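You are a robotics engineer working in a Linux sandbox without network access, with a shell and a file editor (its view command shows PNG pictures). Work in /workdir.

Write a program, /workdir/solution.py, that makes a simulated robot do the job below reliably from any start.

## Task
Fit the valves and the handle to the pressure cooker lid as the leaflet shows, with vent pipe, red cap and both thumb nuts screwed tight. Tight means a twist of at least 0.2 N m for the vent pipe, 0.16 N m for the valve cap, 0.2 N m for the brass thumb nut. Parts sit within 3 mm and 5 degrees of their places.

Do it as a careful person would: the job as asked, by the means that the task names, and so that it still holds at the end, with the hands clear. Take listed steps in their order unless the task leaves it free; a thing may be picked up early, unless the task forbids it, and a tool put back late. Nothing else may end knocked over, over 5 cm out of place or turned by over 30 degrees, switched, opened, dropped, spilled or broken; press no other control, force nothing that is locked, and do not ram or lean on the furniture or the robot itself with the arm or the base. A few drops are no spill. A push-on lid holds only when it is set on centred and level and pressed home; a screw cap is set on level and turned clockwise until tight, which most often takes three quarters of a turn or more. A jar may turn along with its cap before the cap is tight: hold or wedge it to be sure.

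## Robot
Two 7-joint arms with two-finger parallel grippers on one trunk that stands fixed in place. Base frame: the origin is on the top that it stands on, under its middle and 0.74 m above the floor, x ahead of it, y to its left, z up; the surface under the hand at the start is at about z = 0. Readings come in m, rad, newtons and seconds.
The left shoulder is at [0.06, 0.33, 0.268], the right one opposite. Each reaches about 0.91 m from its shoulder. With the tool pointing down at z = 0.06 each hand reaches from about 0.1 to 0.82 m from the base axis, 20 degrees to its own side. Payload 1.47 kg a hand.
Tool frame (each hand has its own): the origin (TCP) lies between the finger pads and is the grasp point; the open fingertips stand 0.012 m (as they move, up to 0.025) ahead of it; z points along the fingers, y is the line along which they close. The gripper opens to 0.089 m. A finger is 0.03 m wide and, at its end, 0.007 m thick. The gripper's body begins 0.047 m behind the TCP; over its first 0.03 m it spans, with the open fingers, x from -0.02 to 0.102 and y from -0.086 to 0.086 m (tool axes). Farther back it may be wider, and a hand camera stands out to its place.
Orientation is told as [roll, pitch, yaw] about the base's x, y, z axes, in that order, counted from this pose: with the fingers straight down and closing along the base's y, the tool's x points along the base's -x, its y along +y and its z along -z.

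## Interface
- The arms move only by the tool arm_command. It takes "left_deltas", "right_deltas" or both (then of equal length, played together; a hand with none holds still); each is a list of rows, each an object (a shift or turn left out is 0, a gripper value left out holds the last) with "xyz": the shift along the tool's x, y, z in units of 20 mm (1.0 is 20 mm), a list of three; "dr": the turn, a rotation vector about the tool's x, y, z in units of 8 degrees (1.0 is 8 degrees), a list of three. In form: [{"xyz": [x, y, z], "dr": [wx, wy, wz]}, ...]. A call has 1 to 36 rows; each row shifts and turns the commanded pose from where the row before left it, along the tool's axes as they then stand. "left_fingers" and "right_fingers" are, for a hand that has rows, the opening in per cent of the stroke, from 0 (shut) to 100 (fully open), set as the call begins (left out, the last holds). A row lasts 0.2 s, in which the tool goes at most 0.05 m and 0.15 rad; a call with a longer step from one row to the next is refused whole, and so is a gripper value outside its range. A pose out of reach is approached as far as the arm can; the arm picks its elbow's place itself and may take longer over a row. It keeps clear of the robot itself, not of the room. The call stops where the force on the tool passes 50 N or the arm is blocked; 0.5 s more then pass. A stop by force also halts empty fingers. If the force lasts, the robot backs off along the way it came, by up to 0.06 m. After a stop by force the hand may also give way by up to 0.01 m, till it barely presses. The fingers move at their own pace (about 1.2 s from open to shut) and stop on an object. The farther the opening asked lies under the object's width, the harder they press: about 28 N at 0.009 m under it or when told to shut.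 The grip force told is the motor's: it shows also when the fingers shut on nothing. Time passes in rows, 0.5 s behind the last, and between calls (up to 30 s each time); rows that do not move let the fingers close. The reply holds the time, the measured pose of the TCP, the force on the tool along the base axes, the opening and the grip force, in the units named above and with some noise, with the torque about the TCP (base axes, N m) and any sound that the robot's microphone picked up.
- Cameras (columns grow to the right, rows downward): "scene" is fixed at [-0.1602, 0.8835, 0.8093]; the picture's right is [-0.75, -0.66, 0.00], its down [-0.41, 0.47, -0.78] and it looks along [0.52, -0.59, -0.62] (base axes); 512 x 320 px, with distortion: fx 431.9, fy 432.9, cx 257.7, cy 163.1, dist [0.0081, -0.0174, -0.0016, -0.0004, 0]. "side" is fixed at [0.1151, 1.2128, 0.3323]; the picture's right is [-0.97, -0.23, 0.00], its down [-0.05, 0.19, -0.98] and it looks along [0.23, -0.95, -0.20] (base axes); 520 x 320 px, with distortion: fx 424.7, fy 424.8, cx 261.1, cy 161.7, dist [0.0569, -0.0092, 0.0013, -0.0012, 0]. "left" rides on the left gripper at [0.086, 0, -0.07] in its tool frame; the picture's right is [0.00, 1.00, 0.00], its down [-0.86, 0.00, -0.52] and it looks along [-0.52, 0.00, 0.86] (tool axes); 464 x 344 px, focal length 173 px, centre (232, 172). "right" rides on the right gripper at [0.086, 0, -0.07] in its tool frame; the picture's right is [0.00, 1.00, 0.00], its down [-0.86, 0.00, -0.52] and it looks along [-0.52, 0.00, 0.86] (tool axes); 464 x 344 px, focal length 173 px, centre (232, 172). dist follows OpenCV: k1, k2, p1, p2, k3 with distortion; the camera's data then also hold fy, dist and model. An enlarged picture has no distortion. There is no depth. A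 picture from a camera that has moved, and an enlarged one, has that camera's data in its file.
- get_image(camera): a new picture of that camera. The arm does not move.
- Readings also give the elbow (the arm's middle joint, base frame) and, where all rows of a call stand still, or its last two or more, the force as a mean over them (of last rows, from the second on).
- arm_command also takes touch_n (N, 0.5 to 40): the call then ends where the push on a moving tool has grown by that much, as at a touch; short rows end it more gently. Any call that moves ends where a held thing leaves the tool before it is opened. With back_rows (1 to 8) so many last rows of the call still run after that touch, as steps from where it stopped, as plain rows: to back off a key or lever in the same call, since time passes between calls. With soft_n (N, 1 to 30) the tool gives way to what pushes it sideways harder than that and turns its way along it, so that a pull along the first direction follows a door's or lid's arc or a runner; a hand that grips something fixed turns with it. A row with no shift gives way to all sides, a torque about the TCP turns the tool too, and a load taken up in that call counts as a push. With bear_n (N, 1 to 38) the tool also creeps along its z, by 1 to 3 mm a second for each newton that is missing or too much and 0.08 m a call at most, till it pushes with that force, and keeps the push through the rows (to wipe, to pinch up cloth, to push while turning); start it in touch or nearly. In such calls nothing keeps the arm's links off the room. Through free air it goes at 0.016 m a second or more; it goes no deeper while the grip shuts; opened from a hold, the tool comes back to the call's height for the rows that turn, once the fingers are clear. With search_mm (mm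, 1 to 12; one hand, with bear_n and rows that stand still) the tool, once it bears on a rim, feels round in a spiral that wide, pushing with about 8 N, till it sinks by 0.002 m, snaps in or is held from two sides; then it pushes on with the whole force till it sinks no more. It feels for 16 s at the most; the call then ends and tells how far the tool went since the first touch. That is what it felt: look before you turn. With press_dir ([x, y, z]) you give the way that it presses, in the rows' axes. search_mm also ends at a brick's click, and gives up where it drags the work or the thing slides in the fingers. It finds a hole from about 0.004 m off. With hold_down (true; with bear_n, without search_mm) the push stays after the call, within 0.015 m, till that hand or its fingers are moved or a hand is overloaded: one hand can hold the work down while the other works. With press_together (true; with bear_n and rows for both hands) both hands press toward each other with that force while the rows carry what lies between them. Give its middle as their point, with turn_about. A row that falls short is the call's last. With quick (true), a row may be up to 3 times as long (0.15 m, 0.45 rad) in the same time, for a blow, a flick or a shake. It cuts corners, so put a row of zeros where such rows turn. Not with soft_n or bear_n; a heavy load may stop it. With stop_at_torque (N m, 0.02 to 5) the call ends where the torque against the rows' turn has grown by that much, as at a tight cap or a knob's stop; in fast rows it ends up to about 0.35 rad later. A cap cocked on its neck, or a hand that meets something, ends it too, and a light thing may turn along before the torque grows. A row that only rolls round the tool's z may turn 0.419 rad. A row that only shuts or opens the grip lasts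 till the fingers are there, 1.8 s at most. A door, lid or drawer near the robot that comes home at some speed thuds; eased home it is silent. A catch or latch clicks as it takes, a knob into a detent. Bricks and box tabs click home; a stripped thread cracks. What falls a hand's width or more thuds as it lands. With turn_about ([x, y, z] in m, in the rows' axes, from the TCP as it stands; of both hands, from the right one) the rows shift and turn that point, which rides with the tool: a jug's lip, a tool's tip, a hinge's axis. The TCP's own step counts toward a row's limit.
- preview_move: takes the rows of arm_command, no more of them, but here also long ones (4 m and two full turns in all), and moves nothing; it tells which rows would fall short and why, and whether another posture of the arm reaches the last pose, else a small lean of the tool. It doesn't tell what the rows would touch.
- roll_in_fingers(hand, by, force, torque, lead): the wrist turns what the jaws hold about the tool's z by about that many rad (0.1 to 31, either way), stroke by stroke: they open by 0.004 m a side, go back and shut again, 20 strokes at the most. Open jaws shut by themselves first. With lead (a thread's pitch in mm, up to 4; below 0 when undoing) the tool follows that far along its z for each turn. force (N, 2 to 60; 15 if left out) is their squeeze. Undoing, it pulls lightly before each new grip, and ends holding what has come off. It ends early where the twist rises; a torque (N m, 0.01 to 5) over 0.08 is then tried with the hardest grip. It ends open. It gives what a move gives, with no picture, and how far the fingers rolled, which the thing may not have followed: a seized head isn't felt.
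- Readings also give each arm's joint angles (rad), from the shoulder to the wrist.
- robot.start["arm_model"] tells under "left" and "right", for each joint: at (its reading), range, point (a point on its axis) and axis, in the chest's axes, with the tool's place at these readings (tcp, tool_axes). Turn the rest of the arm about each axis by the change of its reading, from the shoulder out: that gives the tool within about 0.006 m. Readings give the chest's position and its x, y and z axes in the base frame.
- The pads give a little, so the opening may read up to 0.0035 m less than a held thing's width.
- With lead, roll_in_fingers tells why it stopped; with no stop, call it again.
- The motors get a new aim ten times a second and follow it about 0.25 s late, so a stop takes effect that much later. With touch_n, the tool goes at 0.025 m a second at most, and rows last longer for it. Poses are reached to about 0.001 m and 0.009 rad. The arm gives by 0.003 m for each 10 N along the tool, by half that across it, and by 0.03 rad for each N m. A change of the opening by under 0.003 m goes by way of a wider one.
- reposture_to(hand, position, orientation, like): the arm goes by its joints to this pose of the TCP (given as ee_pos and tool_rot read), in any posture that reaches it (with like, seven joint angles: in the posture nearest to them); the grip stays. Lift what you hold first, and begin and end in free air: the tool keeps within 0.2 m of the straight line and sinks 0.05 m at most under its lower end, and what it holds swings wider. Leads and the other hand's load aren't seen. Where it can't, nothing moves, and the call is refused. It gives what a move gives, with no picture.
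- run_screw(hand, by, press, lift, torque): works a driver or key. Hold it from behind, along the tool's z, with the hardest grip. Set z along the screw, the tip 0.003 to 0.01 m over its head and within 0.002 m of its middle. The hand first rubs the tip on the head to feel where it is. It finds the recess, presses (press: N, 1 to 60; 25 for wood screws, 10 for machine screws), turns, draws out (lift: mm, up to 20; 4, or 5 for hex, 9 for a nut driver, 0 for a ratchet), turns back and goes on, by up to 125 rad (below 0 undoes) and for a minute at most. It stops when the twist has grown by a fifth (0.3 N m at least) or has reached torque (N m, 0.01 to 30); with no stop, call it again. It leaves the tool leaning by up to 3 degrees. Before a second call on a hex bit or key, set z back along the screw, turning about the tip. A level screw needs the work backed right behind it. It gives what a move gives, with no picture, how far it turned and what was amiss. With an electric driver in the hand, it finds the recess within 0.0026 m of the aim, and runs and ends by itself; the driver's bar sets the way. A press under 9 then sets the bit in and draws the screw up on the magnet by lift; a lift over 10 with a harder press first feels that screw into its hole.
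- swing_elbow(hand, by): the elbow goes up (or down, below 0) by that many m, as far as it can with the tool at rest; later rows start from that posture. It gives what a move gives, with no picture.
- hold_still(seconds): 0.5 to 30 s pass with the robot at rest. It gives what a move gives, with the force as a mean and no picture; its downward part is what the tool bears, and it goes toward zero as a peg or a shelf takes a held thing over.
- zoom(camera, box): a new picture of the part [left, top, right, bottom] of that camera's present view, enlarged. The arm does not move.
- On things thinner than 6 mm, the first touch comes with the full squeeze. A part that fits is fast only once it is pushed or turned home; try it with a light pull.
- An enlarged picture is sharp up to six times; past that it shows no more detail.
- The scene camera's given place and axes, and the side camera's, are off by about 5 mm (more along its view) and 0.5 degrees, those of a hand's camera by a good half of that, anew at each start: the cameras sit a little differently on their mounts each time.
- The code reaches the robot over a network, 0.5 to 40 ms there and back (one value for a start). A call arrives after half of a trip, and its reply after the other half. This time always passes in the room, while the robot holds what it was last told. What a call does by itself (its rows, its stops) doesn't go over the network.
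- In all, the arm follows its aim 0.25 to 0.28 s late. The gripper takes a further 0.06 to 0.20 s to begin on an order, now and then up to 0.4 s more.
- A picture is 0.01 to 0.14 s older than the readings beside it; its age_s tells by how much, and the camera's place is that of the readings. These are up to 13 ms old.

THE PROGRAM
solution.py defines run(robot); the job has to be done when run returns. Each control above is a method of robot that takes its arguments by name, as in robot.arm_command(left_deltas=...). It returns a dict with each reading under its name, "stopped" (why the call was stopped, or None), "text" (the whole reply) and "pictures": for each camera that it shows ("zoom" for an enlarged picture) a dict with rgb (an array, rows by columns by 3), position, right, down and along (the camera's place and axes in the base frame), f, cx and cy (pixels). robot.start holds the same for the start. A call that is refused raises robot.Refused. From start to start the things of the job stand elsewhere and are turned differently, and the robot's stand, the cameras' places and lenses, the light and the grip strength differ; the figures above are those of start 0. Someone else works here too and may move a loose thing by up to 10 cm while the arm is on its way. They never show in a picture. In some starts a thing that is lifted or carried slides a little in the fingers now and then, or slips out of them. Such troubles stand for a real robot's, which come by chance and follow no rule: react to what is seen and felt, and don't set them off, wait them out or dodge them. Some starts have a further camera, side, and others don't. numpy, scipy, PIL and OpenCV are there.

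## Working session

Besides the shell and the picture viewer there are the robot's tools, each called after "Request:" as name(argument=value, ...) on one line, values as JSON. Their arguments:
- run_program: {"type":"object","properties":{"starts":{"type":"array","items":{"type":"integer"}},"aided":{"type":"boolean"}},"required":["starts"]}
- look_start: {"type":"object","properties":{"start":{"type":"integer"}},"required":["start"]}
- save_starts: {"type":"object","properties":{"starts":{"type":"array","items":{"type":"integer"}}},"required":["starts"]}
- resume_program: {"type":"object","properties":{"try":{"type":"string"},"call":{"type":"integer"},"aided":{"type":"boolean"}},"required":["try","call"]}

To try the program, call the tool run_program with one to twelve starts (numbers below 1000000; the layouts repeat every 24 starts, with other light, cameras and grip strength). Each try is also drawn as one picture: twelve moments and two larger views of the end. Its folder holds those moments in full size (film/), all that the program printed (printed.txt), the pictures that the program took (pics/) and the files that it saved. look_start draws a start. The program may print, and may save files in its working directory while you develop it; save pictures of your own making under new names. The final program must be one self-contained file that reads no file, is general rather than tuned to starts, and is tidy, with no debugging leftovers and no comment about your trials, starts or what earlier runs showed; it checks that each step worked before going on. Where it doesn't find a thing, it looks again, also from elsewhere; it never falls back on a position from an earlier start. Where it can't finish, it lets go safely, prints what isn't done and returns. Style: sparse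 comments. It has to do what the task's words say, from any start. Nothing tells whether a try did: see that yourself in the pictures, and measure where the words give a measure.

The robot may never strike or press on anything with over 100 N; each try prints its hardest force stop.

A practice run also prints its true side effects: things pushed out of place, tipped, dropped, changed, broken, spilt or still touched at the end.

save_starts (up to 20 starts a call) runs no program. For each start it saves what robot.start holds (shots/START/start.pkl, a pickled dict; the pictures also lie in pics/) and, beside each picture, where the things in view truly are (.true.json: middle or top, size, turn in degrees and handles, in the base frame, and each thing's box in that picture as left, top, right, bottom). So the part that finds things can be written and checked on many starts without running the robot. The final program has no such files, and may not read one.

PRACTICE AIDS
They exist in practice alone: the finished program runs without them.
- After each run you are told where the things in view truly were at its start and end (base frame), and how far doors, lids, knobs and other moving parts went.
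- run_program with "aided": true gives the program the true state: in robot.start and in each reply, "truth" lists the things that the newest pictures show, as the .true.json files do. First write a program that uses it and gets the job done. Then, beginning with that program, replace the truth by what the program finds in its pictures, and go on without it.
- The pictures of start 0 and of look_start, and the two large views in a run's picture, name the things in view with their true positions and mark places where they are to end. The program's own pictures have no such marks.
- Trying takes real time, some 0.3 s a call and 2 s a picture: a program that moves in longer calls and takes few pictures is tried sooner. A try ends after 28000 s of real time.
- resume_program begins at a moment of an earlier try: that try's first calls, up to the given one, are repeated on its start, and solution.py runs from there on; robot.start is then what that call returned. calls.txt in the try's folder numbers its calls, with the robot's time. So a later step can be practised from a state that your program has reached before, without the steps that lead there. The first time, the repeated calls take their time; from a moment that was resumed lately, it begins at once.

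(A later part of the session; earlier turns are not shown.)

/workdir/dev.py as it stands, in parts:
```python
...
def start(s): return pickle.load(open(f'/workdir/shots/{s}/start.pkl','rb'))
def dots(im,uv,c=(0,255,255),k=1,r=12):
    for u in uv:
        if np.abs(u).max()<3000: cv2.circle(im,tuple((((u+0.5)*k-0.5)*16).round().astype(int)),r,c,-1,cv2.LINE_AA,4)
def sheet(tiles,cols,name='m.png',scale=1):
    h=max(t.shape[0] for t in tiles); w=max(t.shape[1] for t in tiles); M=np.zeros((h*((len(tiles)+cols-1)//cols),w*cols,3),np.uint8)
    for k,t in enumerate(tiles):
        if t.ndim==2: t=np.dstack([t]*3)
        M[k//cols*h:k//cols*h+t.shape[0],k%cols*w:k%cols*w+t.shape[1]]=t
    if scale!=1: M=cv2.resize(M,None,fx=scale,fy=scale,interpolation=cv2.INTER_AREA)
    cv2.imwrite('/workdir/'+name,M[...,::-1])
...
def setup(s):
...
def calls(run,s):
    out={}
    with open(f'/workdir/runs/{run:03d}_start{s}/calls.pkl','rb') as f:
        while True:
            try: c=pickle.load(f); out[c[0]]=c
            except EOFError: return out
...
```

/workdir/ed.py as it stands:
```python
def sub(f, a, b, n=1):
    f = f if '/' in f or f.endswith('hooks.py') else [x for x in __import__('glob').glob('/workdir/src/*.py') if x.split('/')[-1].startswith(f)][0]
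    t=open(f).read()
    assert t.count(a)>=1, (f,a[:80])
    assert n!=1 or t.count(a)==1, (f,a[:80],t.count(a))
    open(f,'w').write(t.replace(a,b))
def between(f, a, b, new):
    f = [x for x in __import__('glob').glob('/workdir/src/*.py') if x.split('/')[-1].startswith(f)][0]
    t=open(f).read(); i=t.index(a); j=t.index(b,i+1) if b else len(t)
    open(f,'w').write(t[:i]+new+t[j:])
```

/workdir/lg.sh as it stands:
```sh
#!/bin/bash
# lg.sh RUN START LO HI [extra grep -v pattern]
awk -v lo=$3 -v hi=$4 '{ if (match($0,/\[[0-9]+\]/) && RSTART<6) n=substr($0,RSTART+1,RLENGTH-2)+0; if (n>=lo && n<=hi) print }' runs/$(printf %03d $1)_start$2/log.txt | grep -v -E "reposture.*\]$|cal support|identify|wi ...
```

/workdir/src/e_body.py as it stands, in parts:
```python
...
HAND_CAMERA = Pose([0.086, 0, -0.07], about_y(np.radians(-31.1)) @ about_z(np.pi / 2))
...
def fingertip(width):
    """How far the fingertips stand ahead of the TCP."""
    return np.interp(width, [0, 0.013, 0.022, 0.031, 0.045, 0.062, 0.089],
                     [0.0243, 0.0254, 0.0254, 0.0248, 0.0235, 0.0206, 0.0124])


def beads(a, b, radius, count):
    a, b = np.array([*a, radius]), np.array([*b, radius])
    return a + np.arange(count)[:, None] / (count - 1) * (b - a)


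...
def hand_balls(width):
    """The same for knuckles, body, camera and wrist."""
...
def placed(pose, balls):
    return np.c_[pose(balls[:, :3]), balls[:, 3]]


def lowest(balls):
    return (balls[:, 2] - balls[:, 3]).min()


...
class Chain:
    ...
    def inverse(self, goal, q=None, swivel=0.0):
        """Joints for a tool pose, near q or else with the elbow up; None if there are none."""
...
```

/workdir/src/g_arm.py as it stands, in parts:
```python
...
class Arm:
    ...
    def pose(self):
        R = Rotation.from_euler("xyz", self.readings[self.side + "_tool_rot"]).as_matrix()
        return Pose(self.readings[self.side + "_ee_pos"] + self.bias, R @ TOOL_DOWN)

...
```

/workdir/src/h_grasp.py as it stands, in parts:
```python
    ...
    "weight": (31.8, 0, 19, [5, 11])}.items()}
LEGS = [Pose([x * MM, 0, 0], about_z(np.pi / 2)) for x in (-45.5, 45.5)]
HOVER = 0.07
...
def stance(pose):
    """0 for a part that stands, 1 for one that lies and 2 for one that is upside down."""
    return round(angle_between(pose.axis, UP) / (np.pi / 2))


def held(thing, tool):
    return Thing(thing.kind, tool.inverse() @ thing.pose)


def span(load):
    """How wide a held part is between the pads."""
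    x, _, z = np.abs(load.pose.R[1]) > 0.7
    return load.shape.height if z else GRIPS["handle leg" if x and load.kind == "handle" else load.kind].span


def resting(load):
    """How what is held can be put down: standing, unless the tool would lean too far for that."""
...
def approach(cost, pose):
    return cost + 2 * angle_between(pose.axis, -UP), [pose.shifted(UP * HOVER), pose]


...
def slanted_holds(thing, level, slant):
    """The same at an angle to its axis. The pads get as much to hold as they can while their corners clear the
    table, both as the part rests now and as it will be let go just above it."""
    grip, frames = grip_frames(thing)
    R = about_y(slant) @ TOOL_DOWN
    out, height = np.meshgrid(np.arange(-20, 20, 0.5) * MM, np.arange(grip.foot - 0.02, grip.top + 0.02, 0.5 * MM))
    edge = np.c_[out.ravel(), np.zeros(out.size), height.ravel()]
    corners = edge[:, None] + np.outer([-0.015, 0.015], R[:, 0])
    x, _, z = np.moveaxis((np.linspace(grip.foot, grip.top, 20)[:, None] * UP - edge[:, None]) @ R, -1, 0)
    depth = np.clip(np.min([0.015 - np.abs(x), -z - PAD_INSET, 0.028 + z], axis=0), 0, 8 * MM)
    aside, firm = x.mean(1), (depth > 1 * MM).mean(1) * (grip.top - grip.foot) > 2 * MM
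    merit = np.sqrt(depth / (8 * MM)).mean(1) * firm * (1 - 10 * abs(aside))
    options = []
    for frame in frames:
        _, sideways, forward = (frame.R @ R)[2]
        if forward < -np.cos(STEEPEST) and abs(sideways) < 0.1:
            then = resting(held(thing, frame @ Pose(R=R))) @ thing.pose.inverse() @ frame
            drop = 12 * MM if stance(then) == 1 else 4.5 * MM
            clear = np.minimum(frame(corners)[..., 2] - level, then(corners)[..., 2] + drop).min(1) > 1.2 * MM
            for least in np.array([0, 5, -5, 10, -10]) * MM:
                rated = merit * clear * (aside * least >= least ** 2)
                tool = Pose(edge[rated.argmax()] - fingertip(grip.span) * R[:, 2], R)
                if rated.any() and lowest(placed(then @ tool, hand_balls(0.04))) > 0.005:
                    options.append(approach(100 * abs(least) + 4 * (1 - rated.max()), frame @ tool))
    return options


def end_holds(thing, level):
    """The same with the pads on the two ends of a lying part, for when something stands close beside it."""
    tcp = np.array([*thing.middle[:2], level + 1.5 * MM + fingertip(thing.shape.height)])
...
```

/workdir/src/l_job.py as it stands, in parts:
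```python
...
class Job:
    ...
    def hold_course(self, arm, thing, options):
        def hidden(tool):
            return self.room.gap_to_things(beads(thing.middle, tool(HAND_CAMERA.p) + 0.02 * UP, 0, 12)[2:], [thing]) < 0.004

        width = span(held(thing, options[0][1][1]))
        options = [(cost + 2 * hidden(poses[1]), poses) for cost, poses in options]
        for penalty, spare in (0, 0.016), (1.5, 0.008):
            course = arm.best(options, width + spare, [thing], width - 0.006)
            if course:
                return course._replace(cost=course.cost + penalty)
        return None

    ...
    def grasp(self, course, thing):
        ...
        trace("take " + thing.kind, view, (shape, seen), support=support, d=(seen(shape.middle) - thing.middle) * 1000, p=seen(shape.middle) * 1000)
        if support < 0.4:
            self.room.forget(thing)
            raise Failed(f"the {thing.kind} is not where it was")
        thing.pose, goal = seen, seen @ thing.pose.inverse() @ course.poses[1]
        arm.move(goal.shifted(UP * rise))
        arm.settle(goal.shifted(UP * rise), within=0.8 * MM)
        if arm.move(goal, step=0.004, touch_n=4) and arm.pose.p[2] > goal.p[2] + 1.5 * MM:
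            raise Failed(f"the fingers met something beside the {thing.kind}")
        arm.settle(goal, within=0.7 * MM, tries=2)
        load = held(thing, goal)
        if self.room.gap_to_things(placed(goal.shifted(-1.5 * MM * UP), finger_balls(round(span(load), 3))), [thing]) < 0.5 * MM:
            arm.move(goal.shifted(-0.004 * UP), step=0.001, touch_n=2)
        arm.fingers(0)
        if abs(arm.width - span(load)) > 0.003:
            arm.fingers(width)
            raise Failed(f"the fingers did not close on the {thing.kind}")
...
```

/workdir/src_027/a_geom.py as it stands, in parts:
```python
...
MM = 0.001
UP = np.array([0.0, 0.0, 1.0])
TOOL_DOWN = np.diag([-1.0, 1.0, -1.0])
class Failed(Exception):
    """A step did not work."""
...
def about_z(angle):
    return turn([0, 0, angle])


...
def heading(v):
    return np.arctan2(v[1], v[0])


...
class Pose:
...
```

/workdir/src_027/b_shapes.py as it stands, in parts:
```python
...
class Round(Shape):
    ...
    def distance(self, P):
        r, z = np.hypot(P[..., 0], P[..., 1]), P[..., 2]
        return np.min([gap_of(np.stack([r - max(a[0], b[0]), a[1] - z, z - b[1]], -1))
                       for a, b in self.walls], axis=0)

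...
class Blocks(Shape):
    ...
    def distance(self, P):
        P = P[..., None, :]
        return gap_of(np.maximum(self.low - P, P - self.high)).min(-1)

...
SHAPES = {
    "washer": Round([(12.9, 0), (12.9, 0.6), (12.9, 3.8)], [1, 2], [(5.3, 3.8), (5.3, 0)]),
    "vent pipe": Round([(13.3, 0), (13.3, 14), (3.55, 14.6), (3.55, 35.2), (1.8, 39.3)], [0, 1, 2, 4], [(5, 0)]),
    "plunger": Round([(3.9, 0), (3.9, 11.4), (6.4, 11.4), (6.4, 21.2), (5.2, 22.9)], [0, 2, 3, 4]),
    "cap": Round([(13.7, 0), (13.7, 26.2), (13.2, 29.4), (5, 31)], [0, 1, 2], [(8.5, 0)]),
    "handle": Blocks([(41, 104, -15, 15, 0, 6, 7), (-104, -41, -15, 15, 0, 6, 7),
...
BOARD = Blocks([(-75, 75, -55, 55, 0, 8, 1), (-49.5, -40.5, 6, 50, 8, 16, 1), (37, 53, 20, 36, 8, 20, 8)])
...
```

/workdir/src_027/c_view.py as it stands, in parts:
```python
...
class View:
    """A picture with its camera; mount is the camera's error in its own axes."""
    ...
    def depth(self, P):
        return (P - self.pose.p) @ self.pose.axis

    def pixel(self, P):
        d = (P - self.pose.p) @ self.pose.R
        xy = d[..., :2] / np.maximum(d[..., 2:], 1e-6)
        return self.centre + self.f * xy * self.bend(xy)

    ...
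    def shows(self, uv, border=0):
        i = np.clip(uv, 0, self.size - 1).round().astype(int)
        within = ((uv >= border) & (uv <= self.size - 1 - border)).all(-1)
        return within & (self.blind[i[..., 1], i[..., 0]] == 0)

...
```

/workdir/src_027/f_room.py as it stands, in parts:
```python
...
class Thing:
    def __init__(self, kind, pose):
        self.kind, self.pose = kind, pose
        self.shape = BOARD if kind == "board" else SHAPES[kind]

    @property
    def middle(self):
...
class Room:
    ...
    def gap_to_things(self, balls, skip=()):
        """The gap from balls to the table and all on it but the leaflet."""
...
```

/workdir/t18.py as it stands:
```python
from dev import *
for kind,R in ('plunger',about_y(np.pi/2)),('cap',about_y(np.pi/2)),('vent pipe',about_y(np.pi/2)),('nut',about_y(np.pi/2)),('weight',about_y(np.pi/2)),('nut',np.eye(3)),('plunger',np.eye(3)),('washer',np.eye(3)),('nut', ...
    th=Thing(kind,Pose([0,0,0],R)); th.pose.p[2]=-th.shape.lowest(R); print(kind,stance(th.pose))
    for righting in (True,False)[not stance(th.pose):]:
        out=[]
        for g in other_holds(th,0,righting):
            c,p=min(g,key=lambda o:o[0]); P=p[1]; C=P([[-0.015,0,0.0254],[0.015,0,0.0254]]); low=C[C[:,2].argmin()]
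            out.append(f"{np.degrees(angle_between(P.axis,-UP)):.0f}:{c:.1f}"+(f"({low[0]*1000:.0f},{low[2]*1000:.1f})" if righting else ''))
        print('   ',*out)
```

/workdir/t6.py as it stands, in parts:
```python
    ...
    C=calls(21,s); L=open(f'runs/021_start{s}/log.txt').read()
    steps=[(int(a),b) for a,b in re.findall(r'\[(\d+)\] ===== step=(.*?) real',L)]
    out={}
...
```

```bash
cd /workdir; for f in runs/030_*/log.txt; do echo "$f" | cut -c6-16; grep -E "=====|RIGHTED|SETBACK|GAVE|BLOCKED|Traceback" $f | sed -E 's/ real=.*//; s/ now=.*//; s/===== step=//; s/SETBACK why=/!/; s/RIGHTED kind=.*/OK/; s/GAVE UP why=.*/GAVEUP/; s/the //g' | tr -d '\n' | sed 's/ \+/ /g' | cut -c1-1100; echo; done; grep -c REFUSED runs/030_*/log.txt | tr '\n' ' '
```

```text
030_start49
 [70] drop plunger [81] !plunger is not where it was [164] flip plunger [193] right plunger [240] OK [247] drop cap [272] right cap [322] OK [329] drop vent pipe [350] !vent pipe has slipped [383] right vent pipe [519] !vent pipe can't be brought into a good hold [543] OK [550] drop weight [574] right weight [623] OK

030_start51
 [61] drop plunger [84] flip plunger [113] right plunger [123] !no way to take hold of plunger [138] !no way to take hold of plunger [155] !no way to take hold of plunger [168] !no way to take hold of plunger [168] GAVEUP [168] drop weight [194] right weight [218] !weight has slipped [271] OK [278] drop nut [297] !nut is not where it was [340] right nut [352] !nut is not where it was [379] OK [386] drop cap [410] right cap [485] OK

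030_start53
 [74] drop plunger [102] flip plunger [114] BLOCKED [141] right plunger [141] BLOCKED [160] !no way to take hold of plunger [186] !no way to take hold of plunger [199] !no way to take hold of plunger [225] !no way to take hold of plunger [225] GAVEUP [225] drop nut [294] right nut [316] OK [323] drop handle [346] right handle [364] !fingers met something beside handle [381] !fingers met something beside handle [399] !fingers met something beside handle [418] !fingers met something beside handle [418] GAVEUP [419] drop vent pipe [475] right vent pipe [576] OK

030_start54
 [77] drop plunger [102] flip plunger [112] right plunger [118] !no way to take hold of plunger [132] !no way to take hold of plunger [147] !no way to take hold of plunger [162] !no way to take hold of plunger [162] GAVEUP [162] drop cap [185] right cap [274] OK [281] drop nut [308] right nut [334] OK [342] drop handle [373] right handle [396] OK

030_start57
 [68] drop plunger [88] !plunger has slipped [122] flip plunger [158] !no toppling [186] right plunger [239] OK [246] drop nut [271] right nut [298] OK [305] drop cap [335] right cap [373] BLOCKED [399] !fingers met something beside cap [432] !fingers met something beside cap [490] OK [492] !cap has slipped [589] OK [591] !cap has slipped [591] GAVEUP [592] drop vent pipe [617] right vent pipe [697] !vent pipe has slipped [785] OK

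030_start60
 [68] drop plunger [90] flip plunger [118] right plunger [129] !no way to take hold of plunger [143] !no way to take hold of plunger [158] !no way to take hold of plunger [171] !no way to take hold of plunger [171] GAVEUP [171] drop vent pipe [195] right vent pipe [279] !vent pipe is not where it was [292] !vent pipe is not where it was [344] OK [351] drop weight [377] right weight [423] OK [430] drop nut [455] right nut [485] OK

030_start62
 [64] drop plunger [86] flip plunger [114] right plunger [124] !no way to take hold of plunger [139] !no way to take hold of plunger [154] !no way to take hold of plunger [169] !no way to take hold of plunger [169] GAVEUP [169] drop vent pipe [192] right vent pipe [210] !fingers met something beside vent pipe [229] !fingers met something beside vent pipe [246] !fingers met something beside vent pipe [263] !fingers met something beside vent pipe [263] GAVEUP [264] drop handle [291] right handle [317] OK [325] drop cap [349] right cap [395] OK

030_start64
 [69] drop plunger [99] flip plunger [128] !right hand does not get where it is sent [153] !right hand does not get where it is sent [153] GAVEUP [154] drop nut [181] !nut has slipped [215] right nut [240] OK [247] drop handle [275] right handle [298] !fingers met something beside handle [318] !fingers met something beside handle [350] !fingers met something beside handle [379] !fingers met something beside handle [379] GAVEUP [380] drop weight [405] !weight has slipped [452] !weight has slipped [452] GAVEUP

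030_start66
 [59] drop plunger [81] flip plunger [91] right plunger [167] OK [174] drop cap [196] !cap has slipped [214] !no way to take hold of cap [214] GAVEUP [214] drop handle [254] right handle [272] !fingers met something beside handle [296] !fingers met something beside handle [317] !fingers met something beside handle [336] !fingers met something beside handle [336] GAVEUP [337] drop nut [391] !nut has slipped [423] right nut [478] !nut has slipped [509] !nut has slipped [590] OK

030_start69
 [67] drop plunger [90] flip plunger [120] right plunger [130] !no way to take hold of plunger [144] !no way to take hold of plunger [157] !no way to take hold of plunger [176] !no way to take hold of plunger [176] GAVEUP [176] drop vent pipe [201] right vent pipe [302] OK [309] drop cap [332] right cap [381] OK [388] drop handle [414] !handle has slipped [458] right handle [468] BLOCKED [495] OK

runs/030_start49/log.txt:1 runs/030_start51/log.txt:0 runs/030_start53/log.txt:2 runs/030_start54/log.txt:1 runs/030_start57/log.txt:2 runs/030_start60/log.txt:1 runs/030_start62/log.txt:0 runs/030_start64/log.txt:0 runs/030_start66/log.txt:1 runs/030_start69/log.txt:1 
```

```bash
cd /workdir && W=170 ./lg.sh 30 53 340 364 | tail -16; W=170 ./lg.sh 30 66 250 273 | tail -14;  W=170 ./lg.sh 30 62 188 211 | tail -14; W=170 ./lg.sh 30 57 385 400 | tail -10
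```

```text
 truth {'d handle': ([602, 399, 15], 92)}
 [345] t=653 l {'left_fingers': 36.8} p=[598.89 417.92 96.02] w=33.3 F=[0.5, 0.3, -0.1]
 truth {'d handle': ([602, 399, 14], 93)}
 [346] t=654 l {} p=[598.59 417.02 165.22] w=33.3 F=[-0.1, 0.5, -0.6]
 [346] ===== step=right handle now={'oker lid': ([346, 112, 30], 0), 'e washer': ([143, -115, 18], 0), 'e weight': ([225, -92, 19], 0), ' plunger': ([320, -182, 11], 180)
 [356] examine handle merit=1.07 d=[-0. -1.91 0.5 ] axis=[ 0.03 -0.98 -0.18] views=2
 [356] examine 
 [356] plan side=left cost=0.37 place=[0.6 0.48 0. ]
 [357] t=681 l {'left_fingers': 28.0} p=[694.2 408.87 163.02] w=25.0 F=[0.3, -0.1, 0.1]
 [359] t=685 l {'touch_n': 5} p=[556.8 402.87 69.62] w=25.0 F=[0.0, -0.5, 0.6]
 [361] take handle support=0.61 d=[ 0. -0.61 -0. ] p=[602.46 399.72 15.5 ]
 [362] t=687 l {} p=[556.11 400.73 63.62] w=25.0 F=[0.5, -0.3, 0.6]
 [363] t=687 l {} p=[557.51 401.53 62.92] w=25.0 F=[0.1, -0.2, -0.2]
 truth {'d handle': ([603, 399, 14], 93)}
 [364] t=689 l {'touch_n': 4} p=[557.01 401.63 55.52] w=25.0 F=[0.5, -0.5, 0.5] STOP4 touch
 [364] SETBACK why=the fingers met something beside the handle
 truth {'d handle': ([666, -421, 14], 93)}
 [253] t=420 r {'right_fingers': 37.1} p=[ 627.89 -472.43 94.77] w=33.0 F=[-1.5, 0.4, -0.1]
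 [254] t=422 r {} p=[ 627.39 -471.93 165.07] w=33.0 F=[-0.1, -0.1, -0.2]
 [254] ===== step=right handle now={'oker lid': ([329, -166, 30], 0), 'e washer': ([480, -408, 18], 0), 'e weight': ([520, -334, 19], 0), ' plunger': ([459, -321, 11], 0)
 [265] examine handle merit=0.93 d=[ 1.59 7.82 -9.84] axis=[0.65 0.76 0. ] views=2
 [265] examine 
 [265] plan side=right cost=2.5 place=[ 0.66 -0.42 0. ]
 [266] t=446 r {'right_fingers': 28.0} p=[ 634.01 -341.89 172.43] w=25.1 F=[-0.9, -0.1, -0.7]
 [268] t=452 r {'touch_n': 5} p=[ 635.41 -388.79 67.93] w=25.1 F=[-0.4, -0.4, 0.6]
 [270] take handle support=0.7 d=[-0.77 1.46 -0. ] p=[ 666.06 -419.61 15. ]
 [271] t=454 r {} p=[ 633.65 -387.18 60.88] w=25.1 F=[-0.1, 0.0, -0.7]
 [272] t=456 r {'touch_n': 4} p=[ 632.85 -386.48 44.38] w=25.1 F=[1.3, -0.6, 0.3] STOP6 touch
 [272] SETBACK why=the fingers met something beside the handle
 [273] t=457 r {} p=[ 632.45 -387.98 116.28] w=25.1 F=[-0.4, 0.3, 0.1]
 truth {' plunger': ([623, -389, 6], 90), 'ent pipe': ([621, -414, 20], 0)}
 [191] t=397 r {'right_fingers': 38.0} p=[ 609.02 -454.15 76.22] w=34.1 F=[0.3, 0.0, 0.0]
 [192] t=399 r {} p=[ 609.12 -454.55 146.72] w=34.1 F=[-0.3, -0.5, -0.4]
 [192] ===== step=right vent pipe now={'oker lid': ([405, -138, 30], 0), 'e washer': ([501, -409, 18], 0), 'e weight': ([605, -214, 19], 0), ' plunger': ([623, -389, 6], 
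 [203] examine vent pipe merit=1.16 d=[-0.47 0.66 -0. ] axis=[ 0. -0. 1.] views=2
 [203] examine 
 [203] plan side=right cost=0.0 place=direct
 [205] t=418 r {'right_fingers': 47.8} p=[ 621.79 -415.3 98.52] w=42.1 F=[-0.2, -0.1, -0.7]
 [206] t=420 r {'touch_n': 5} p=[ 621.79 -413.8 71.82] w=42.1 F=[-0.3, -0.2, -0.2]
 [208] take vent pipe support=0.74 d=[0.24 0.14 0. ] p=[ 621.67 -414.32 19.65]
 [209] t=421 r {} p=[ 621.26 -414.35 65.47] w=42.1 F=[0.4, -0.6, -0.4]
 [210] t=424 r {'touch_n': 4} p=[ 621.06 -414.25 36.37] w=42.1 F=[-0.3, 0.6, -0.3] STOP10 touch
 [210] SETBACK why=the fingers met something beside the vent pipe
 [211] t=425 r {} p=[ 620.66 -413.65 105.97] w=42.1 F=[-1.0, 0.6, 0.5]
 [385] examine 
 [385] plan side=right cost=3.55 place=[0.36 0.2 0. ]
 [393] t=614 r {'right_fingers': 48.9} p=[332.41 41.25 100.99] w=43.7 F=[0.4, 0.4, -0.5]
 [394] t=617 r {'touch_n': 5} p=[331.61 39.55 62.49] w=43.7 F=[0.2, 0.0, -0.3]
 [396] take cap support=0.79 d=[-2. -0.41 0. ] p=[339.23 40.6 13.7 ]
 [397] t=619 r {} p=[329.57 41.75 58.06] w=43.7 F=[-0.4, -0.6, -0.2]
 [398] t=620 r {} p=[330.17 39.85 58.36] w=43.7 F=[0.3, 0.1, -0.1]
 [399] t=621 r {'touch_n': 4} p=[329.77 39.55 54.86] w=43.7 F=[0.4, -1.0, 0.9] STOP3 touch
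 [399] SETBACK why=the fingers met something beside the cap
 [400] t=622 r {} p=[330.77 39.55 125.86] w=43.7 F=[-0.1, 0.9, 1.1]
```

```bash
cd /workdir && cat why2.py; W=170 ./lg.sh 30 64 110 129 | tail -12; W=170 ./lg.sh 30 51 108 124 | tail -12
```

```text
"""why2.py LAYOUT STEPINDEX x y yaw: lying part there"""
import sys
src=open('/workdir/stress.py').read().split("if __name__")[0]; exec(src)
job,bot=world(int(sys.argv[1])); room=job.room; k=int(sys.argv[2]); step=STEPS[k]
for st in STEPS[:k]:
    room.on_lid[st.name]=(SHAPES[st.kind],Pose([*st.spot,LID.height+st.rise])); room.loose.remove(next(t for t in room.loose if t.kind==st.kind))
th=next(t for t in room.loose if t.kind==step.kind)
x,y,yaw=map(float,sys.argv[3:6]); R=about_z(np.radians(yaw))@about_y(np.pi/2); th.pose=Pose(np.array([x,y,0])-R@th.shape.middle,R); th.pose.p[2]=-th.shape.lowest(R)
H='fing hand wall mast col leaf fcol hcol'.split(); K='lwall lleaf llow lmast locol lcol self black'.split()
for g in other_holds(th,room.level(th.middle),True)+other_holds(th,room.level(th.middle),False):
    for a in job.arms:
        c=Counter(); best=-1
        for cost,poses in g:
            w=span(held(th,poses[1]))+0.008; G=np.min([a.hand_gaps(p,w,[th]) for p in poses],axis=0)
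            if G.min()<0: c[H[G.argmin()]]+=1; best=max(best,G.min()); continue
            if a.postures(poses): c['OK']+=1; continue
            q=a.chain.inverse(poses[1])
            if q is None or abs(q[6])>2.65: c['ik']+=1
            else: G=np.array(a.link_gaps(q)); c[K[G.argmin()] if G.min()<0 else 'hover']+=1
        print(f'lean {np.degrees(angle_between(g[0][1][1].axis,-UP)):.0f}',a.side[0],dict(c),round(best*1000),end=' | ')
    print()
try: c,p=job.plan(th,step); print(c.arm.side,c.poses[1].axis,p and p[0])
except Failed as e: print(e)
 [118] t=187 r {'touch_n': 5} p=[ 188.6 -213.61 51.21] w=28.8 F=[-0.7, 1.0, -0.2]
 [120] take plunger support=0.7 d=[-1.05 1.04 0. ] p=[ 186.27 -211.1 6.4 ]
 [121] t=189 r {} p=[ 187.29 -212.72 47.37] w=28.8 F=[0.8, 0.8, -1.0] right hand out of reach, approached as far as the arm can: row 1 (row 1: the arm would meet the robo
 [122] t=190 r {} p=[ 187.29 -212.92 46.37] w=28.8 F=[0.2, -0.7, -0.5]
 [123] t=190 r {} p=[ 187.39 -212.92 46.47] w=28.8 F=[0.2, 0.2, 0.4]
 [124] t=191 r {} p=[ 187.29 -212.92 46.47] w=28.8 F=[-0.3, 0.1, 0.5]
 [125] t=192 r {} p=[ 187.29 -212.92 46.47] w=28.8 F=[0.1, 0.3, -0.6]
 [126] t=193 r {'touch_n': 4} p=[ 186.99 -211.52 45.37] w=28.8 F=[-0.2, 0.4, 0.9] right hand out of reach, approached as far as the arm can: row 2 (row 2: the arm would m
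 [127] t=193 r {} p=[ 186.99 -211.62 45.37] w=28.8 F=[-0.3, 0.4, -0.1] right hand out of reach, approached as far as the arm can: row 1 (row 1: the arm would meet the rob
 [128] t=194 r {} p=[ 186.99 -211.52 45.37] w=28.8 F=[-0.4, 0.8, 0.0] right hand out of reach, approached as far as the arm can: row 1 (row 1: the arm would meet the robo
 [128] SETBACK why=the right hand does not get where it is sent
 [129] t=195 r {} p=[ 186.69 -213.62 114.77] w=28.8 F=[-0.3, -0.1, -1.0]
 truth {' plunger': ([460, -660, 84], 179)}
 truth {' plunger': ([460, -662, 41], 180)}
 [110] t=156 r {'touch_n': 3} p=[ 444.42 -677.09 40.56] w=12.9 F=[0.4, 0.3, 0.3]
 truth {' plunger': ([461, -660, 28], 180)}
 [111] t=160 r {'touch_n': 2} p=[ 445.82 -675.09 27.16] w=12.9 F=[-0.1, 1.2, 1.5] STOP15 touch
 truth {' plunger': ([462, -660, 11], 180)}
 [112] t=161 r {'right_fingers': 22.3} p=[ 445.72 -675.19 27.26] w=19.4 F=[0.3, -0.2, 0.4]
 [113] t=162 r {} p=[ 445.72 -675.29 96.96] w=19.4 F=[0.1, 0.2, 0.3]
 [113] ===== step=right plunger now={'oker lid': ([445, -174, 30], 0), 'e washer': ([501, -414, 18], 0), 'e weight': ([744, -206, 19], 0), ' plunger': ([462, -660, 11], 1
 [123] examine plunger merit=1.0 d=[ 0.45 0.26 -0.65] axis=[ 0. -0. -1.] views=2
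 [123] examine 
 [123] SETBACK why=no way to take hold of the plunger
```

```bash
cd /workdir && cat fits.py | head -20; python3 - <<'E'
from dev import *
T=[]
for s,ns in (53,(356,361)),(66,(265,270)),(62,(208,)),(57,(396,)):
    for n in ns:
        for f in sorted(glob.glob(f'runs/030_start{s}/fit_{n:04d}_*.jpg')): T.append(cv2.imread(f)[...,::-1])
sheet(T,4,scale=0.7)
print(len(T),T[0].shape)
E
```

```text
"""fits.py RUN START n n n-m ...: overlays of those calls -> m.png"""
import sys,glob,cv2,numpy as np
run,s=map(int,sys.argv[1:3]); want=set()
for a in sys.argv[3:]:
    r=list(map(int,a.split('-'))); want|=set(range(r[0],r[-1]+1))
F=[f for f in sorted(glob.glob(f'runs/{run:03d}_start{s}/fit_*.jpg')) if int(f.split('_')[-2]) in want]
T=[cv2.resize(cv2.imread(f),(464,344),interpolation=cv2.INTER_AREA) for f in F]; c=min(4,len(T))
while len(T)%c: T.append(T[0]*0)
cv2.imwrite('m.png',np.vstack([np.hstack(T[i:i+c]) for i in range(0,len(T),c)]))
8 (344, 464, 3)
```

View /workdir/m.png

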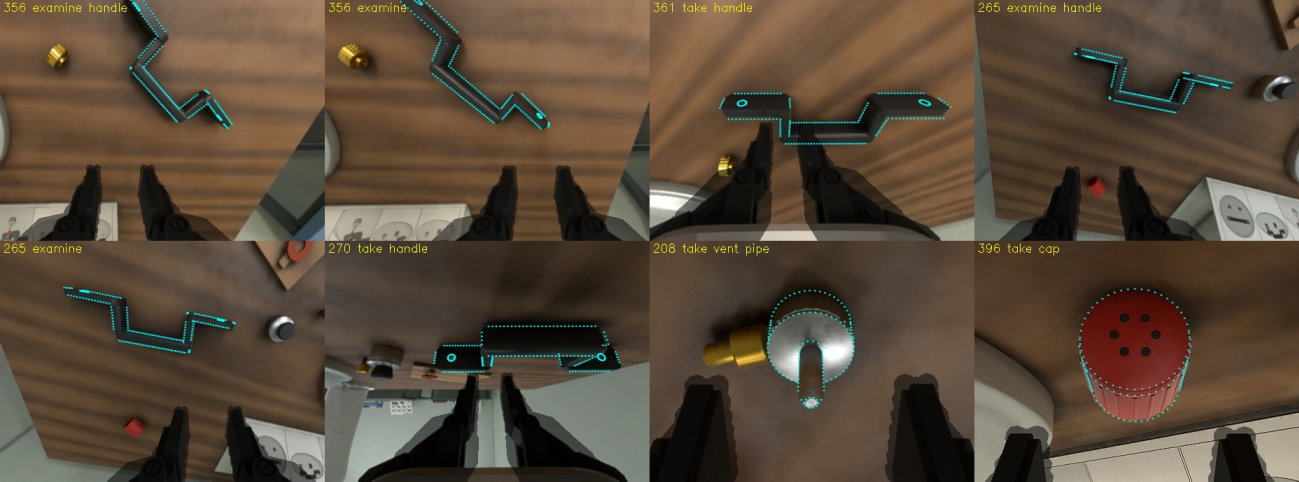

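```bash
cd /workdir && cat > t23.py <<'E'
from dev import *
room,arms=setup(57%24); C=calls(30,57)
H=next(t for t in room.loose if t.kind=='handle'); print(H.pose.p, np.degrees(heading(H.pose.R[:,0])))
for n in 399,432:
    r=C[n][-1]; s=C[n][1]
    P=Pose(r[s+'_ee_pos'],Rotation.from_euler('xyz',r[s+'_tool_rot']).as_matrix()@TOOL_DOWN)
    print(n,s,P.p,P.axis,'cam',P(HAND_CAMERA.p),'F',r[s+'_contact_force'],r[s+'_moment'])
    B=placed(P,hand_balls(0.044)); d=H.shape.distance(H.pose.inverse()(B[:,:3]))-B[:,3]; print(np.round(d*1000), 'cam in handle',H.pose.inverse()(P(HAND_CAMERA.p)))
    pts=H.pose(np.array([[x,y,0.049] for x in np.linspace(-.05,.05,5) for y in (-.011,.011)])); print(P.inverse()(pts)*1000)
E
python3 t23.py; grep -E "identify handle|examine handle" runs/030_start57/log.txt | head -3;  W=170 ./lg.sh 30 57 425 433 | tail -7
```

```text
[0.174 0.03  0.   ] -49.00000000000001
399 right [0.331 0.04  0.055] [ 0.646  0.015 -0.764] cam [0.22  0.037 0.053] F [0.4, -1.0, 0.9] [-0.02, 0.08, 0.02]
[  5.  17.  35.  56.  69.  94. 124. 157. 122. 128.  83.  79.  77.  77.  75.  76.  58. 107. 108. 109. 109. 103.  99.  70.] cam in handle [0.025 0.039 0.053]
[[ 154.4     26.18  -122.799]
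 [ 141.419   40.176 -111.863]
 [ 142.285    6.891 -112.496]
 [ 129.304   20.887 -101.559]
 [ 130.17   -12.397 -102.192]
 [ 117.189    1.598  -91.255]
 [ 118.055  -31.686  -91.888]
 [ 105.073  -17.69   -80.951]
 [ 105.94   -50.975  -81.584]
 [  92.958  -36.979  -70.647]]
432 right [0.332 0.041 0.053] [ 0.641  0.015 -0.767] cam [0.221 0.039 0.052] F [-0.1, -0.3, -1.3] [-0.01, -0.01, 0.02]
[  7.  18.  35.  55.  68.  93. 123. 157. 122. 128.  83.  79.  77.  77.  75.  75.  58. 109. 109. 110. 110. 104. 100.  70.] cam in handle [0.024 0.041 0.052]
[[ 154.884   23.664 -123.858]
 [ 141.945   37.763 -113.006]
 [ 142.56     4.473 -113.62 ]
 [ 129.621   18.573 -102.767]
 [ 130.236  -14.718 -103.381]
 [ 117.297   -0.618  -92.528]
 [ 117.912  -33.908  -93.142]
 [ 104.973  -19.809  -82.289]
 [ 105.588  -53.099  -82.903]
 [  92.649  -38.999  -72.05 ]]
 [54] identify handle merit=1.12 p=[170.92  31.05  24.6 ] axis=[ 0. -0.  1.]
 [429] t=674 r {} p=[329.84 39.41 57.16] w=43.7 F=[0.5, 0.1, -0.2]
 [430] t=675 r {} p=[331.24 40.41 57.56] w=43.7 F=[-0.2, 0.2, 0.0]
 [431] t=676 r {} p=[330.64 39.51 57.46] w=43.7 F=[0.3, -0.8, 1.0]
 truth {'d handle': ([173, 29, 25], 0)}
 [432] t=677 r {'touch_n': 4} p=[330.84 40.31 52.96] w=43.7 F=[-0.1, -0.3, -1.3] STOP3 touch
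 [432] SETBACK why=the fingers met something beside the cap
 [433] t=678 r {} p=[330.24 38.61 122.76] w=43.7 F=[0.7, -0.3, -0.3]
```

```bash
cd /workdir && cat > t24.py <<'E'
from dev import *
T=[]
for s in range(24):
    st=start(s)
    for cam in ('scene','side'):
        if cam not in st['pictures']: continue
        v=View(st['pictures'][cam])
        for side in 'left','right':
            P=Pose(st[side+'_ee_pos'],Rotation.from_euler('xyz',st[side+'_tool_rot']).as_matrix()@TOOL_DOWN)
            c=P(HAND_CAMERA.p); uv=v.pixel(c); d=v.depth(c)
            if v.shows(uv,25) and d>0.1: T.append((d,s,cam,side,v,P,uv))
T.sort(key=lambda t:t[0]); out=[]
for d,s,cam,side,v,P,uv in T[:40:5]:
    h=int(0.08*v.f[0]/d); k=300/(2*h); M=np.array([[k,0,150-k*uv[0]],[0,k,150-k*uv[1]]]); im=cv2.warpAffine(v.rgb,M,(300,300),flags=cv2.INTER_CUBIC)
    im=np.clip(255*(im/255.)**0.6,0,255).astype(np.uint8)
    for y in (-0.04,-0.02,0,0.02,0.04): dots(im,[(v.pixel(P([0.086,y,-0.07]))-uv)*k+150],r=25)
    out.append(im); print(round(d,2),s,cam,side)
sheet(out,4)
E
python3 t24.py
```

```text
0.49 18 scene right
0.63 9 side right
0.65 23 scene right
0.68 10 side right
0.7 20 scene left
0.72 6 scene right
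0.76 5 scene right
0.78 14 scene left
```

View /workdir/m.png

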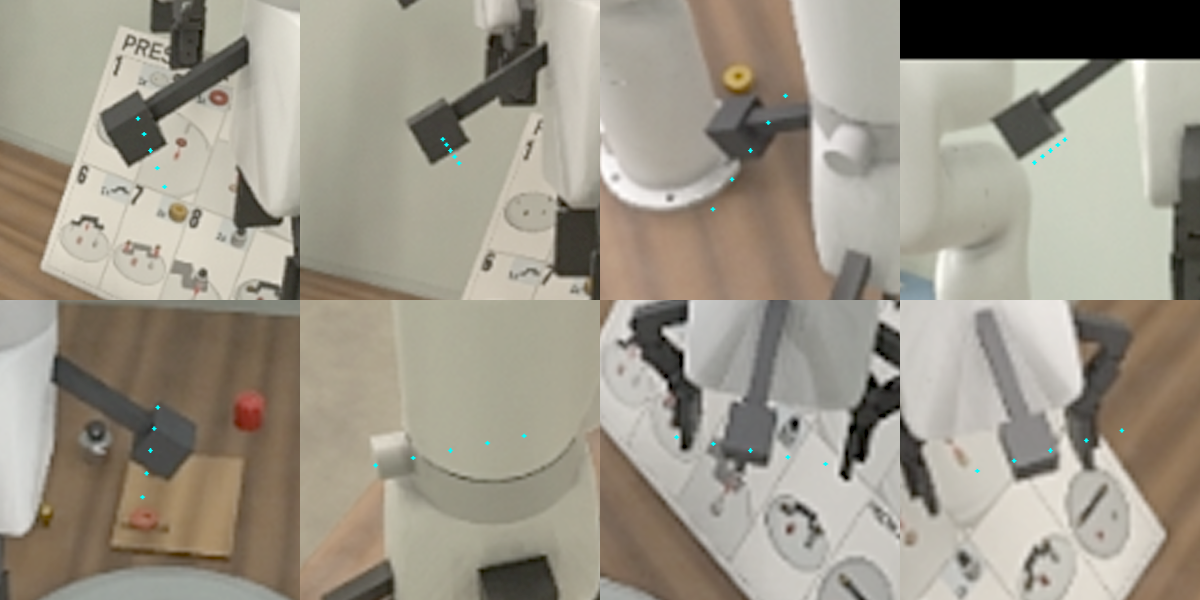

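```bash
cd /workdir && PYTHONPATH=. python3 -c "
from ed import *
sub('e','beads([0.086, 0, -0.072], [0.04, 0, -0.12], 0.022, 4)','beads([0.092, 0, -0.08], [0.04, 0, -0.12], 0.021, 4)')" && sed -i 's/R=about_z(np.radians(yaw))@about_y(np.pi\/2)/tl=float(sys.argv[6]) if len(sys.argv)>6 else 90; R=about_z(np.radians(yaw))@(turn([np.radians(tl),0,0]) if th.kind=="handle" else about_y(np.radians(tl)))/' why2.py && time python3 why2.py 3 2 0.462 -0.66 0 180 2>&1 | cut -c1-170 | (head -3; tail -1); cat stress.py
```

```text
lean 50 l {'hand': 72} -14 | lean 50 r {'hand': 72} -14 | 
lean 48 l {'hand': 48} -10 | lean 48 r {'hand': 48} -10 | 
lean 36 l {'ik': 72} -1000 | lean 36 r {'OK': 69, 'ik': 3} -1000 | 
"""stress.py LO HI: whole job on a fake robot; seeds >= 24 move and topple parts"""
exec(open('/workdir/dev.py').read())
from multiprocessing import Pool
import traceback
LOG=[]
def trace(tag,*a,**k):
    if tag in('SETBACK','BLOCKED'): LOG.append(k.get('why','blocked'))
    if tag=='plan' and not isinstance(k['place'],str): LOG.append('via')
class Stub:
    def __init__(s,arm): s.tool=arm.pose; s.pose=arm.pose@HAND_CAMERA
class Bot:
    class Refused(Exception): pass
    def __init__(s,arms): s.arms={a.side:a for a in arms}; s.n=0; s.span=0
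    def reading(s,a,q,pose):
        return {a.side+'_joint angles':q,a.side+'_ee_pos':pose.p,a.side+'_tool_rot':Rotation.from_matrix(pose.R@TOOL_DOWN).as_euler('xyz'),a.side+'_contact_force':[0,0,0],'stopped':None}
    def reposture_to(s,hand,position,orientation,like):
        s.n+=1; a=s.arms[hand]
        if min(ball_gap(a.balls(q),a.other.balls()) for q in a.between(a.q,np.array(like)))<0.012: LOG.append('CLOSE')
        return s.reading(a,like,Pose(position,Rotation.from_euler('xyz',orientation).as_matrix()@TOOL_DOWN))
    def hold_still(s,seconds): return {}
    def arm_command(s,**k):
        side='left' if 'left_deltas' in k else 'right'; a=s.arms[side]; pose=a.pose; q=a.q
        for r in k[side+'_deltas']:
            pose=pose@Pose(np.array(r.get('xyz',[0,0,0]))*0.02,turn(np.array(r.get('dr',[0,0,0]))*np.radians(8)))
            q2=a.chain.inverse(pose,q); q=q if q2 is None else q2
        out=s.reading(a,q,pose)
        if side+'_fingers' in k: w=k[side+'_fingers']/100*STROKE; out[side+'_gripper_width']=w if w else s.span
        return out
Arm.look=lambda s,at=None,r=0: Stub(s)
locate=lambda v,shape,pose,w:(pose,1)
measure_load=lambda arm,*a:(arm.load.pose,1)
follow_load=lambda *a:True
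Scout.sight=lambda s,arm,name,view=None:(s.room.on_lid[name][1].p,(s.room.lid@s.room.on_lid[name][1]).p)
def _examine(s,thing,arms,yaw):
    if len(two_views(arms,thing.middle,thing.shape.reach+0.005,yaw))<2: LOG.append('oneview')
Scout.examine=_examine
def _inspect(s,step,arms):
    site=s.room.site(step)
    if len(two_views(arms,site(SHAPES[step.kind].middle),SHAPES[step.kind].reach,arms[0].yaw))<2: raise Failed('no good view')
    return Pose(UP*step.rise) if step.name in s.done else None
Scout.inspect=_inspect
def _find_lid(s):
    c=cheapest(a.best(viewpoints(s.room.lid(UP*LID.height),np.array((-0.03,0,0.22))),a.width) for a in s.arms)
    if c: c.arm.travel(c)
Scout.find_lid=_find_lid
def _search(s,kinds,*a): s.room.loose+= [t for t in s.lost if t.kind in kinds]; s.lost.clear()
Scout.search=_search
_grasp=Job.grasp
def grasp(s,course,thing):
    course.arm.robot.span=span(held(thing,course.poses[1])); _grasp(s,course,thing)
Job.grasp=grasp
_plan=Job.plan
def plan(s,thing,step):
    try: return _plan(s,thing,step)
    except Failed: s.scout.lost.append(thing); LOG.append(f'[{thing.kind} {stance(thing.pose)} at {(thing.middle*1000).round()}]'); raise
Job.plan=plan
_set_on=Job.set_on
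def set_on(s,arm,step):
    lid=s.room.lid; _set_on(s,arm,step); s.room.lid=lid; s.scout.done.add(step.name)
Job.set_on=set_on
def _tighten(s): s.height=s.step.rise; return True
Wrench.tighten=_tighten
def world(seed):
    room,arms=setup(seed%24); job=Job.__new__(Job); job.room,job.arms,job.tightened=room,arms,set(); job.scout=Scout(room,arms); job.scout.done=set(); job.scout.lost=[]
    bot=Bot(arms); rnd=np.random.default_rng(seed)
    for a in arms: a.robot=bot; a.bias=np.zeros(3); a.calibrated=True
    for th in room.loose:
        if th.kind in('board','washer'): continue
        th.pose=squared(th.kind,th.pose); th.pose.p[2]-=min(0,th.pose.p[2]+th.shape.lowest(th.pose.R))
    for th in room.loose:
        if seed<24 or th.kind=='board' or rnd.random()>0.4: continue
        for _ in range(50):
            R=about_z(rnd.uniform(0,7))
            if th.kind!='washer' and rnd.random()<0.35:
                R=R@(turn([np.pi/2,0,0]) if th.kind=='handle' else about_y(np.pi/2*(1+(th.kind in('cap','nut') and rnd.random()<0.4))))
            p=th.middle+about_z(rnd.uniform(0,7))@[rnd.uniform(0.04,0.1),0,0]; pose=Pose(p-R@th.shape.middle,R); pose.p[2]=-th.shape.lowest(R)
            B=np.c_[pose(th.shape.corners)+UP*0.003,np.zeros(len(th.shape.corners))]
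            gap=min(s.distance(q.inverse()(B[:,:3])).min() for s,q in room.solids([th]))
            if gap>0.015 and room.on_table(B[:,:3],0.03).all() and room.gap_to_leaflet(B)>0.03 and ball_gap(B,np.vstack([MAST]+[a.chain.column for a in arms]))>0.02:
                th.pose=pose; break
    return job,bot
def one(seed):
    LOG.clear(); t0=time.time(); job,bot=world(seed); res='ok'
    try:
        for step in STEPS:
            n=len(LOG); job.persist(job.fit,step,tries=4)
            if LOG[n:]: LOG.insert(n,step.name[:6].upper())
        job.stand_clear()
    except Failed as e: res=f'FAILED {step.name}'
    except Exception: res=traceback.format_exc()[-600:]
    text=[]
    for l in LOG:
        if not text or text[-1]!=l: text.append(l)
    return f'{seed} {res} n={bot.n} {time.time()-t0:.0f}s '+'; '.join(text)[:260]
if __name__=='__main__':
    seeds=range(int(sys.argv[1]),int(sys.argv[2])) if sys.argv[1]!='s' else list(map(int,sys.argv[2:]))
    for line in Pool(2).imap(one,seeds): print(line,flush=True)
real	3m36.605s
user	3m36.403s
sys	0m0.323s
```

```bash
cd /workdir && cat > /tmp/e2.py <<'E'
from ed import *
sub('h','LEGS = [Pose([x * MM, 0, 0], about_z(np.pi / 2)) for x in (-45.5, 45.5)]','LEGS = [Pose([x * MM, y * MM, 0], about_z(np.pi / 2)) for x in (-45.5, 45.5) for y in (-8, 8)]')
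between('h','            then = resting(held(thing, frame @ Pose(R=R)))','    return options\n\n\ndef end_holds','''            then = resting(held(thing, frame @ Pose(R=R))) @ thing.pose.inverse() @ frame
            drop = np.maximum(0, 1.2 * MM - then(corners)[..., 2].min(1))
            beside = frame.inverse()(thing.pose(thing.shape.corners))
            x, _, z = np.moveaxis((beside[np.abs(beside[:, 1]) > grip.span / 2 + 3 * MM] - edge[:, None]) @ R, -1, 0)
            clear = ((frame(corners)[..., 2].min(1) > level + 1.2 * MM) & (drop < (4.5, 12, 4.5)[stance(then)] * MM)
                     & (np.maximum(np.abs(x) - 0.015, z) > 2.5 * MM).all(1))
            for least in np.array([0, 5, -5, 10, -10]) * MM:
                rated = merit * clear * (aside * least >= least ** 2)
                best = rated.argmax()
                tool = Pose(edge[best] - fingertip(grip.span) * R[:, 2], R)
                if rated.any() and lowest(placed(then @ tool, hand_balls(0.04))) + drop[best] > 0.005:
                    options.append(approach(100 * abs(least) + 4 * (1 - rated[best]), frame @ tool))
''')
sub('f','''        self.shape = BOARD if kind == "board" else SHAPES[kind]
''','''        self.shape = BOARD if kind == "board" else SHAPES[kind]
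        self.snags = []  # closing lines along which the fingers have met something beside it
''')
between('l','        def hidden(tool):','        for penalty, spare in','''        def drawback(tool):
            sight = beads(thing.middle, tool(HAND_CAMERA.p) + 0.02 * UP, 0, 12)[2:]
            return (self.room.gap_to_things(sight, [thing]) < 0.004) + sum((y @ tool.R[:, 1]) ** 2 for y in thing.snags)

        width = span(held(thing, options[0][1][1]))
        options = [(cost + 2 * drawback(poses[1]), poses) for cost, poses in options]
''')
sub('l','''            raise Failed(f"the fingers met something beside the {thing.kind}")''','''            thing.snags.append(goal.R[:, 1])
            raise Failed(f"the fingers met something beside the {thing.kind}")''')
E
PYTHONPATH=. python3 /tmp/e2.py && sed -i "s/,('vent pipe',np.eye(3)):/,('vent pipe',np.eye(3)),('handle',turn([1.62,0,0])),('handle',turn([np.pi,0,0])),('handle',np.eye(3)):/" t18.py && python3 t18.py | tail -24 | cut -c1-150; grep -E "plan|examine vent|truth.*pipe|SETB|SLID" runs/030_start49/log.txt | awk '/\[38[0-9]\]|\[39[0-9]\]/{p=1} p' | head -60 | sed 's/ \+/ /g' | cut -c1-110 | awk '/truth/{t=$0;next} {if(t)print t; t=""; print}'
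```

```text
    50:4.2(-2,1.2) 50:4.2(2,1.2) 40:4.0(-0,1.5)
    48:4.2 36:3.8 24:3.5 12:3.0 12:3.0 24:3.5 36:3.8 48:4.2 48:4.2 36:3.8 24:3.5 12:3.0 0:2.0 12:3.0 24:3.5 36:3.8 48:4.2
plunger 2
    50:4.9(2,1.4) 50:4.9(-1,1.4)
    48:4.9 36:3.5 24:3.1 12:2.6 12:2.6 24:3.1 36:3.5 48:4.9 48:4.9 36:3.5 24:3.1 12:2.6 0:1.6 12:2.6 24:3.1 36:3.5 48:4.9
vent pipe 1
   
    12:0.6 0:0.0 12:0.4 24:1.0 36:1.8 48:2.3 48:2.3 36:1.8 24:1.0 12:0.4 0:0.0 12:0.6 24:1.3 0:3.5
cap 2
    50:2.2(-2,1.3) 50:2.2(1,1.3) 40:2.0(-0,1.1)
    48:2.2 36:2.0 24:1.7 12:1.3 12:1.3 24:1.7 36:2.0 48:2.2 48:2.2 36:2.0 24:1.7 12:1.3 0:0.9 12:1.3 24:1.7 36:2.0 48:2.2
weight 2
    50:1.8(-2,6.4) 50:1.8(-2,6.4) 40:1.5(1,6.1)
    48:1.7 36:1.4 24:1.1 12:0.7 12:0.7 24:1.1 36:1.4 48:1.7 48:1.7 36:1.4 24:1.1 12:0.7 0:0.3 12:0.7 24:1.1 36:1.4 48:1.7
vent pipe 0
    36:3.5 24:3.1 12:2.5 0:1.6 12:2.5 24:3.1 36:3.5 48:3.7
handle 1
    53:4.7(-45,14.5) 53:4.7(-45,14.5) 43:4.5(-45,14.6)
    45:4.6 33:4.1 21:4.2 39:4.5 51:4.6 51:4.6 39:4.5 21:4.2 33:4.1 45:4.6
handle 2
    50:4.6(-45,4.0) 50:4.6(-46,4.0) 40:4.4(-46,2.8)
    48:4.6 36:4.4 36:4.4 48:4.6 48:4.6 36:4.4 36:4.4 48:4.6
handle 0
    48:1.7 36:1.3 24:0.8 12:0.4 0:0.0 12:0.4 24:0.8 36:1.3 48:1.7
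```

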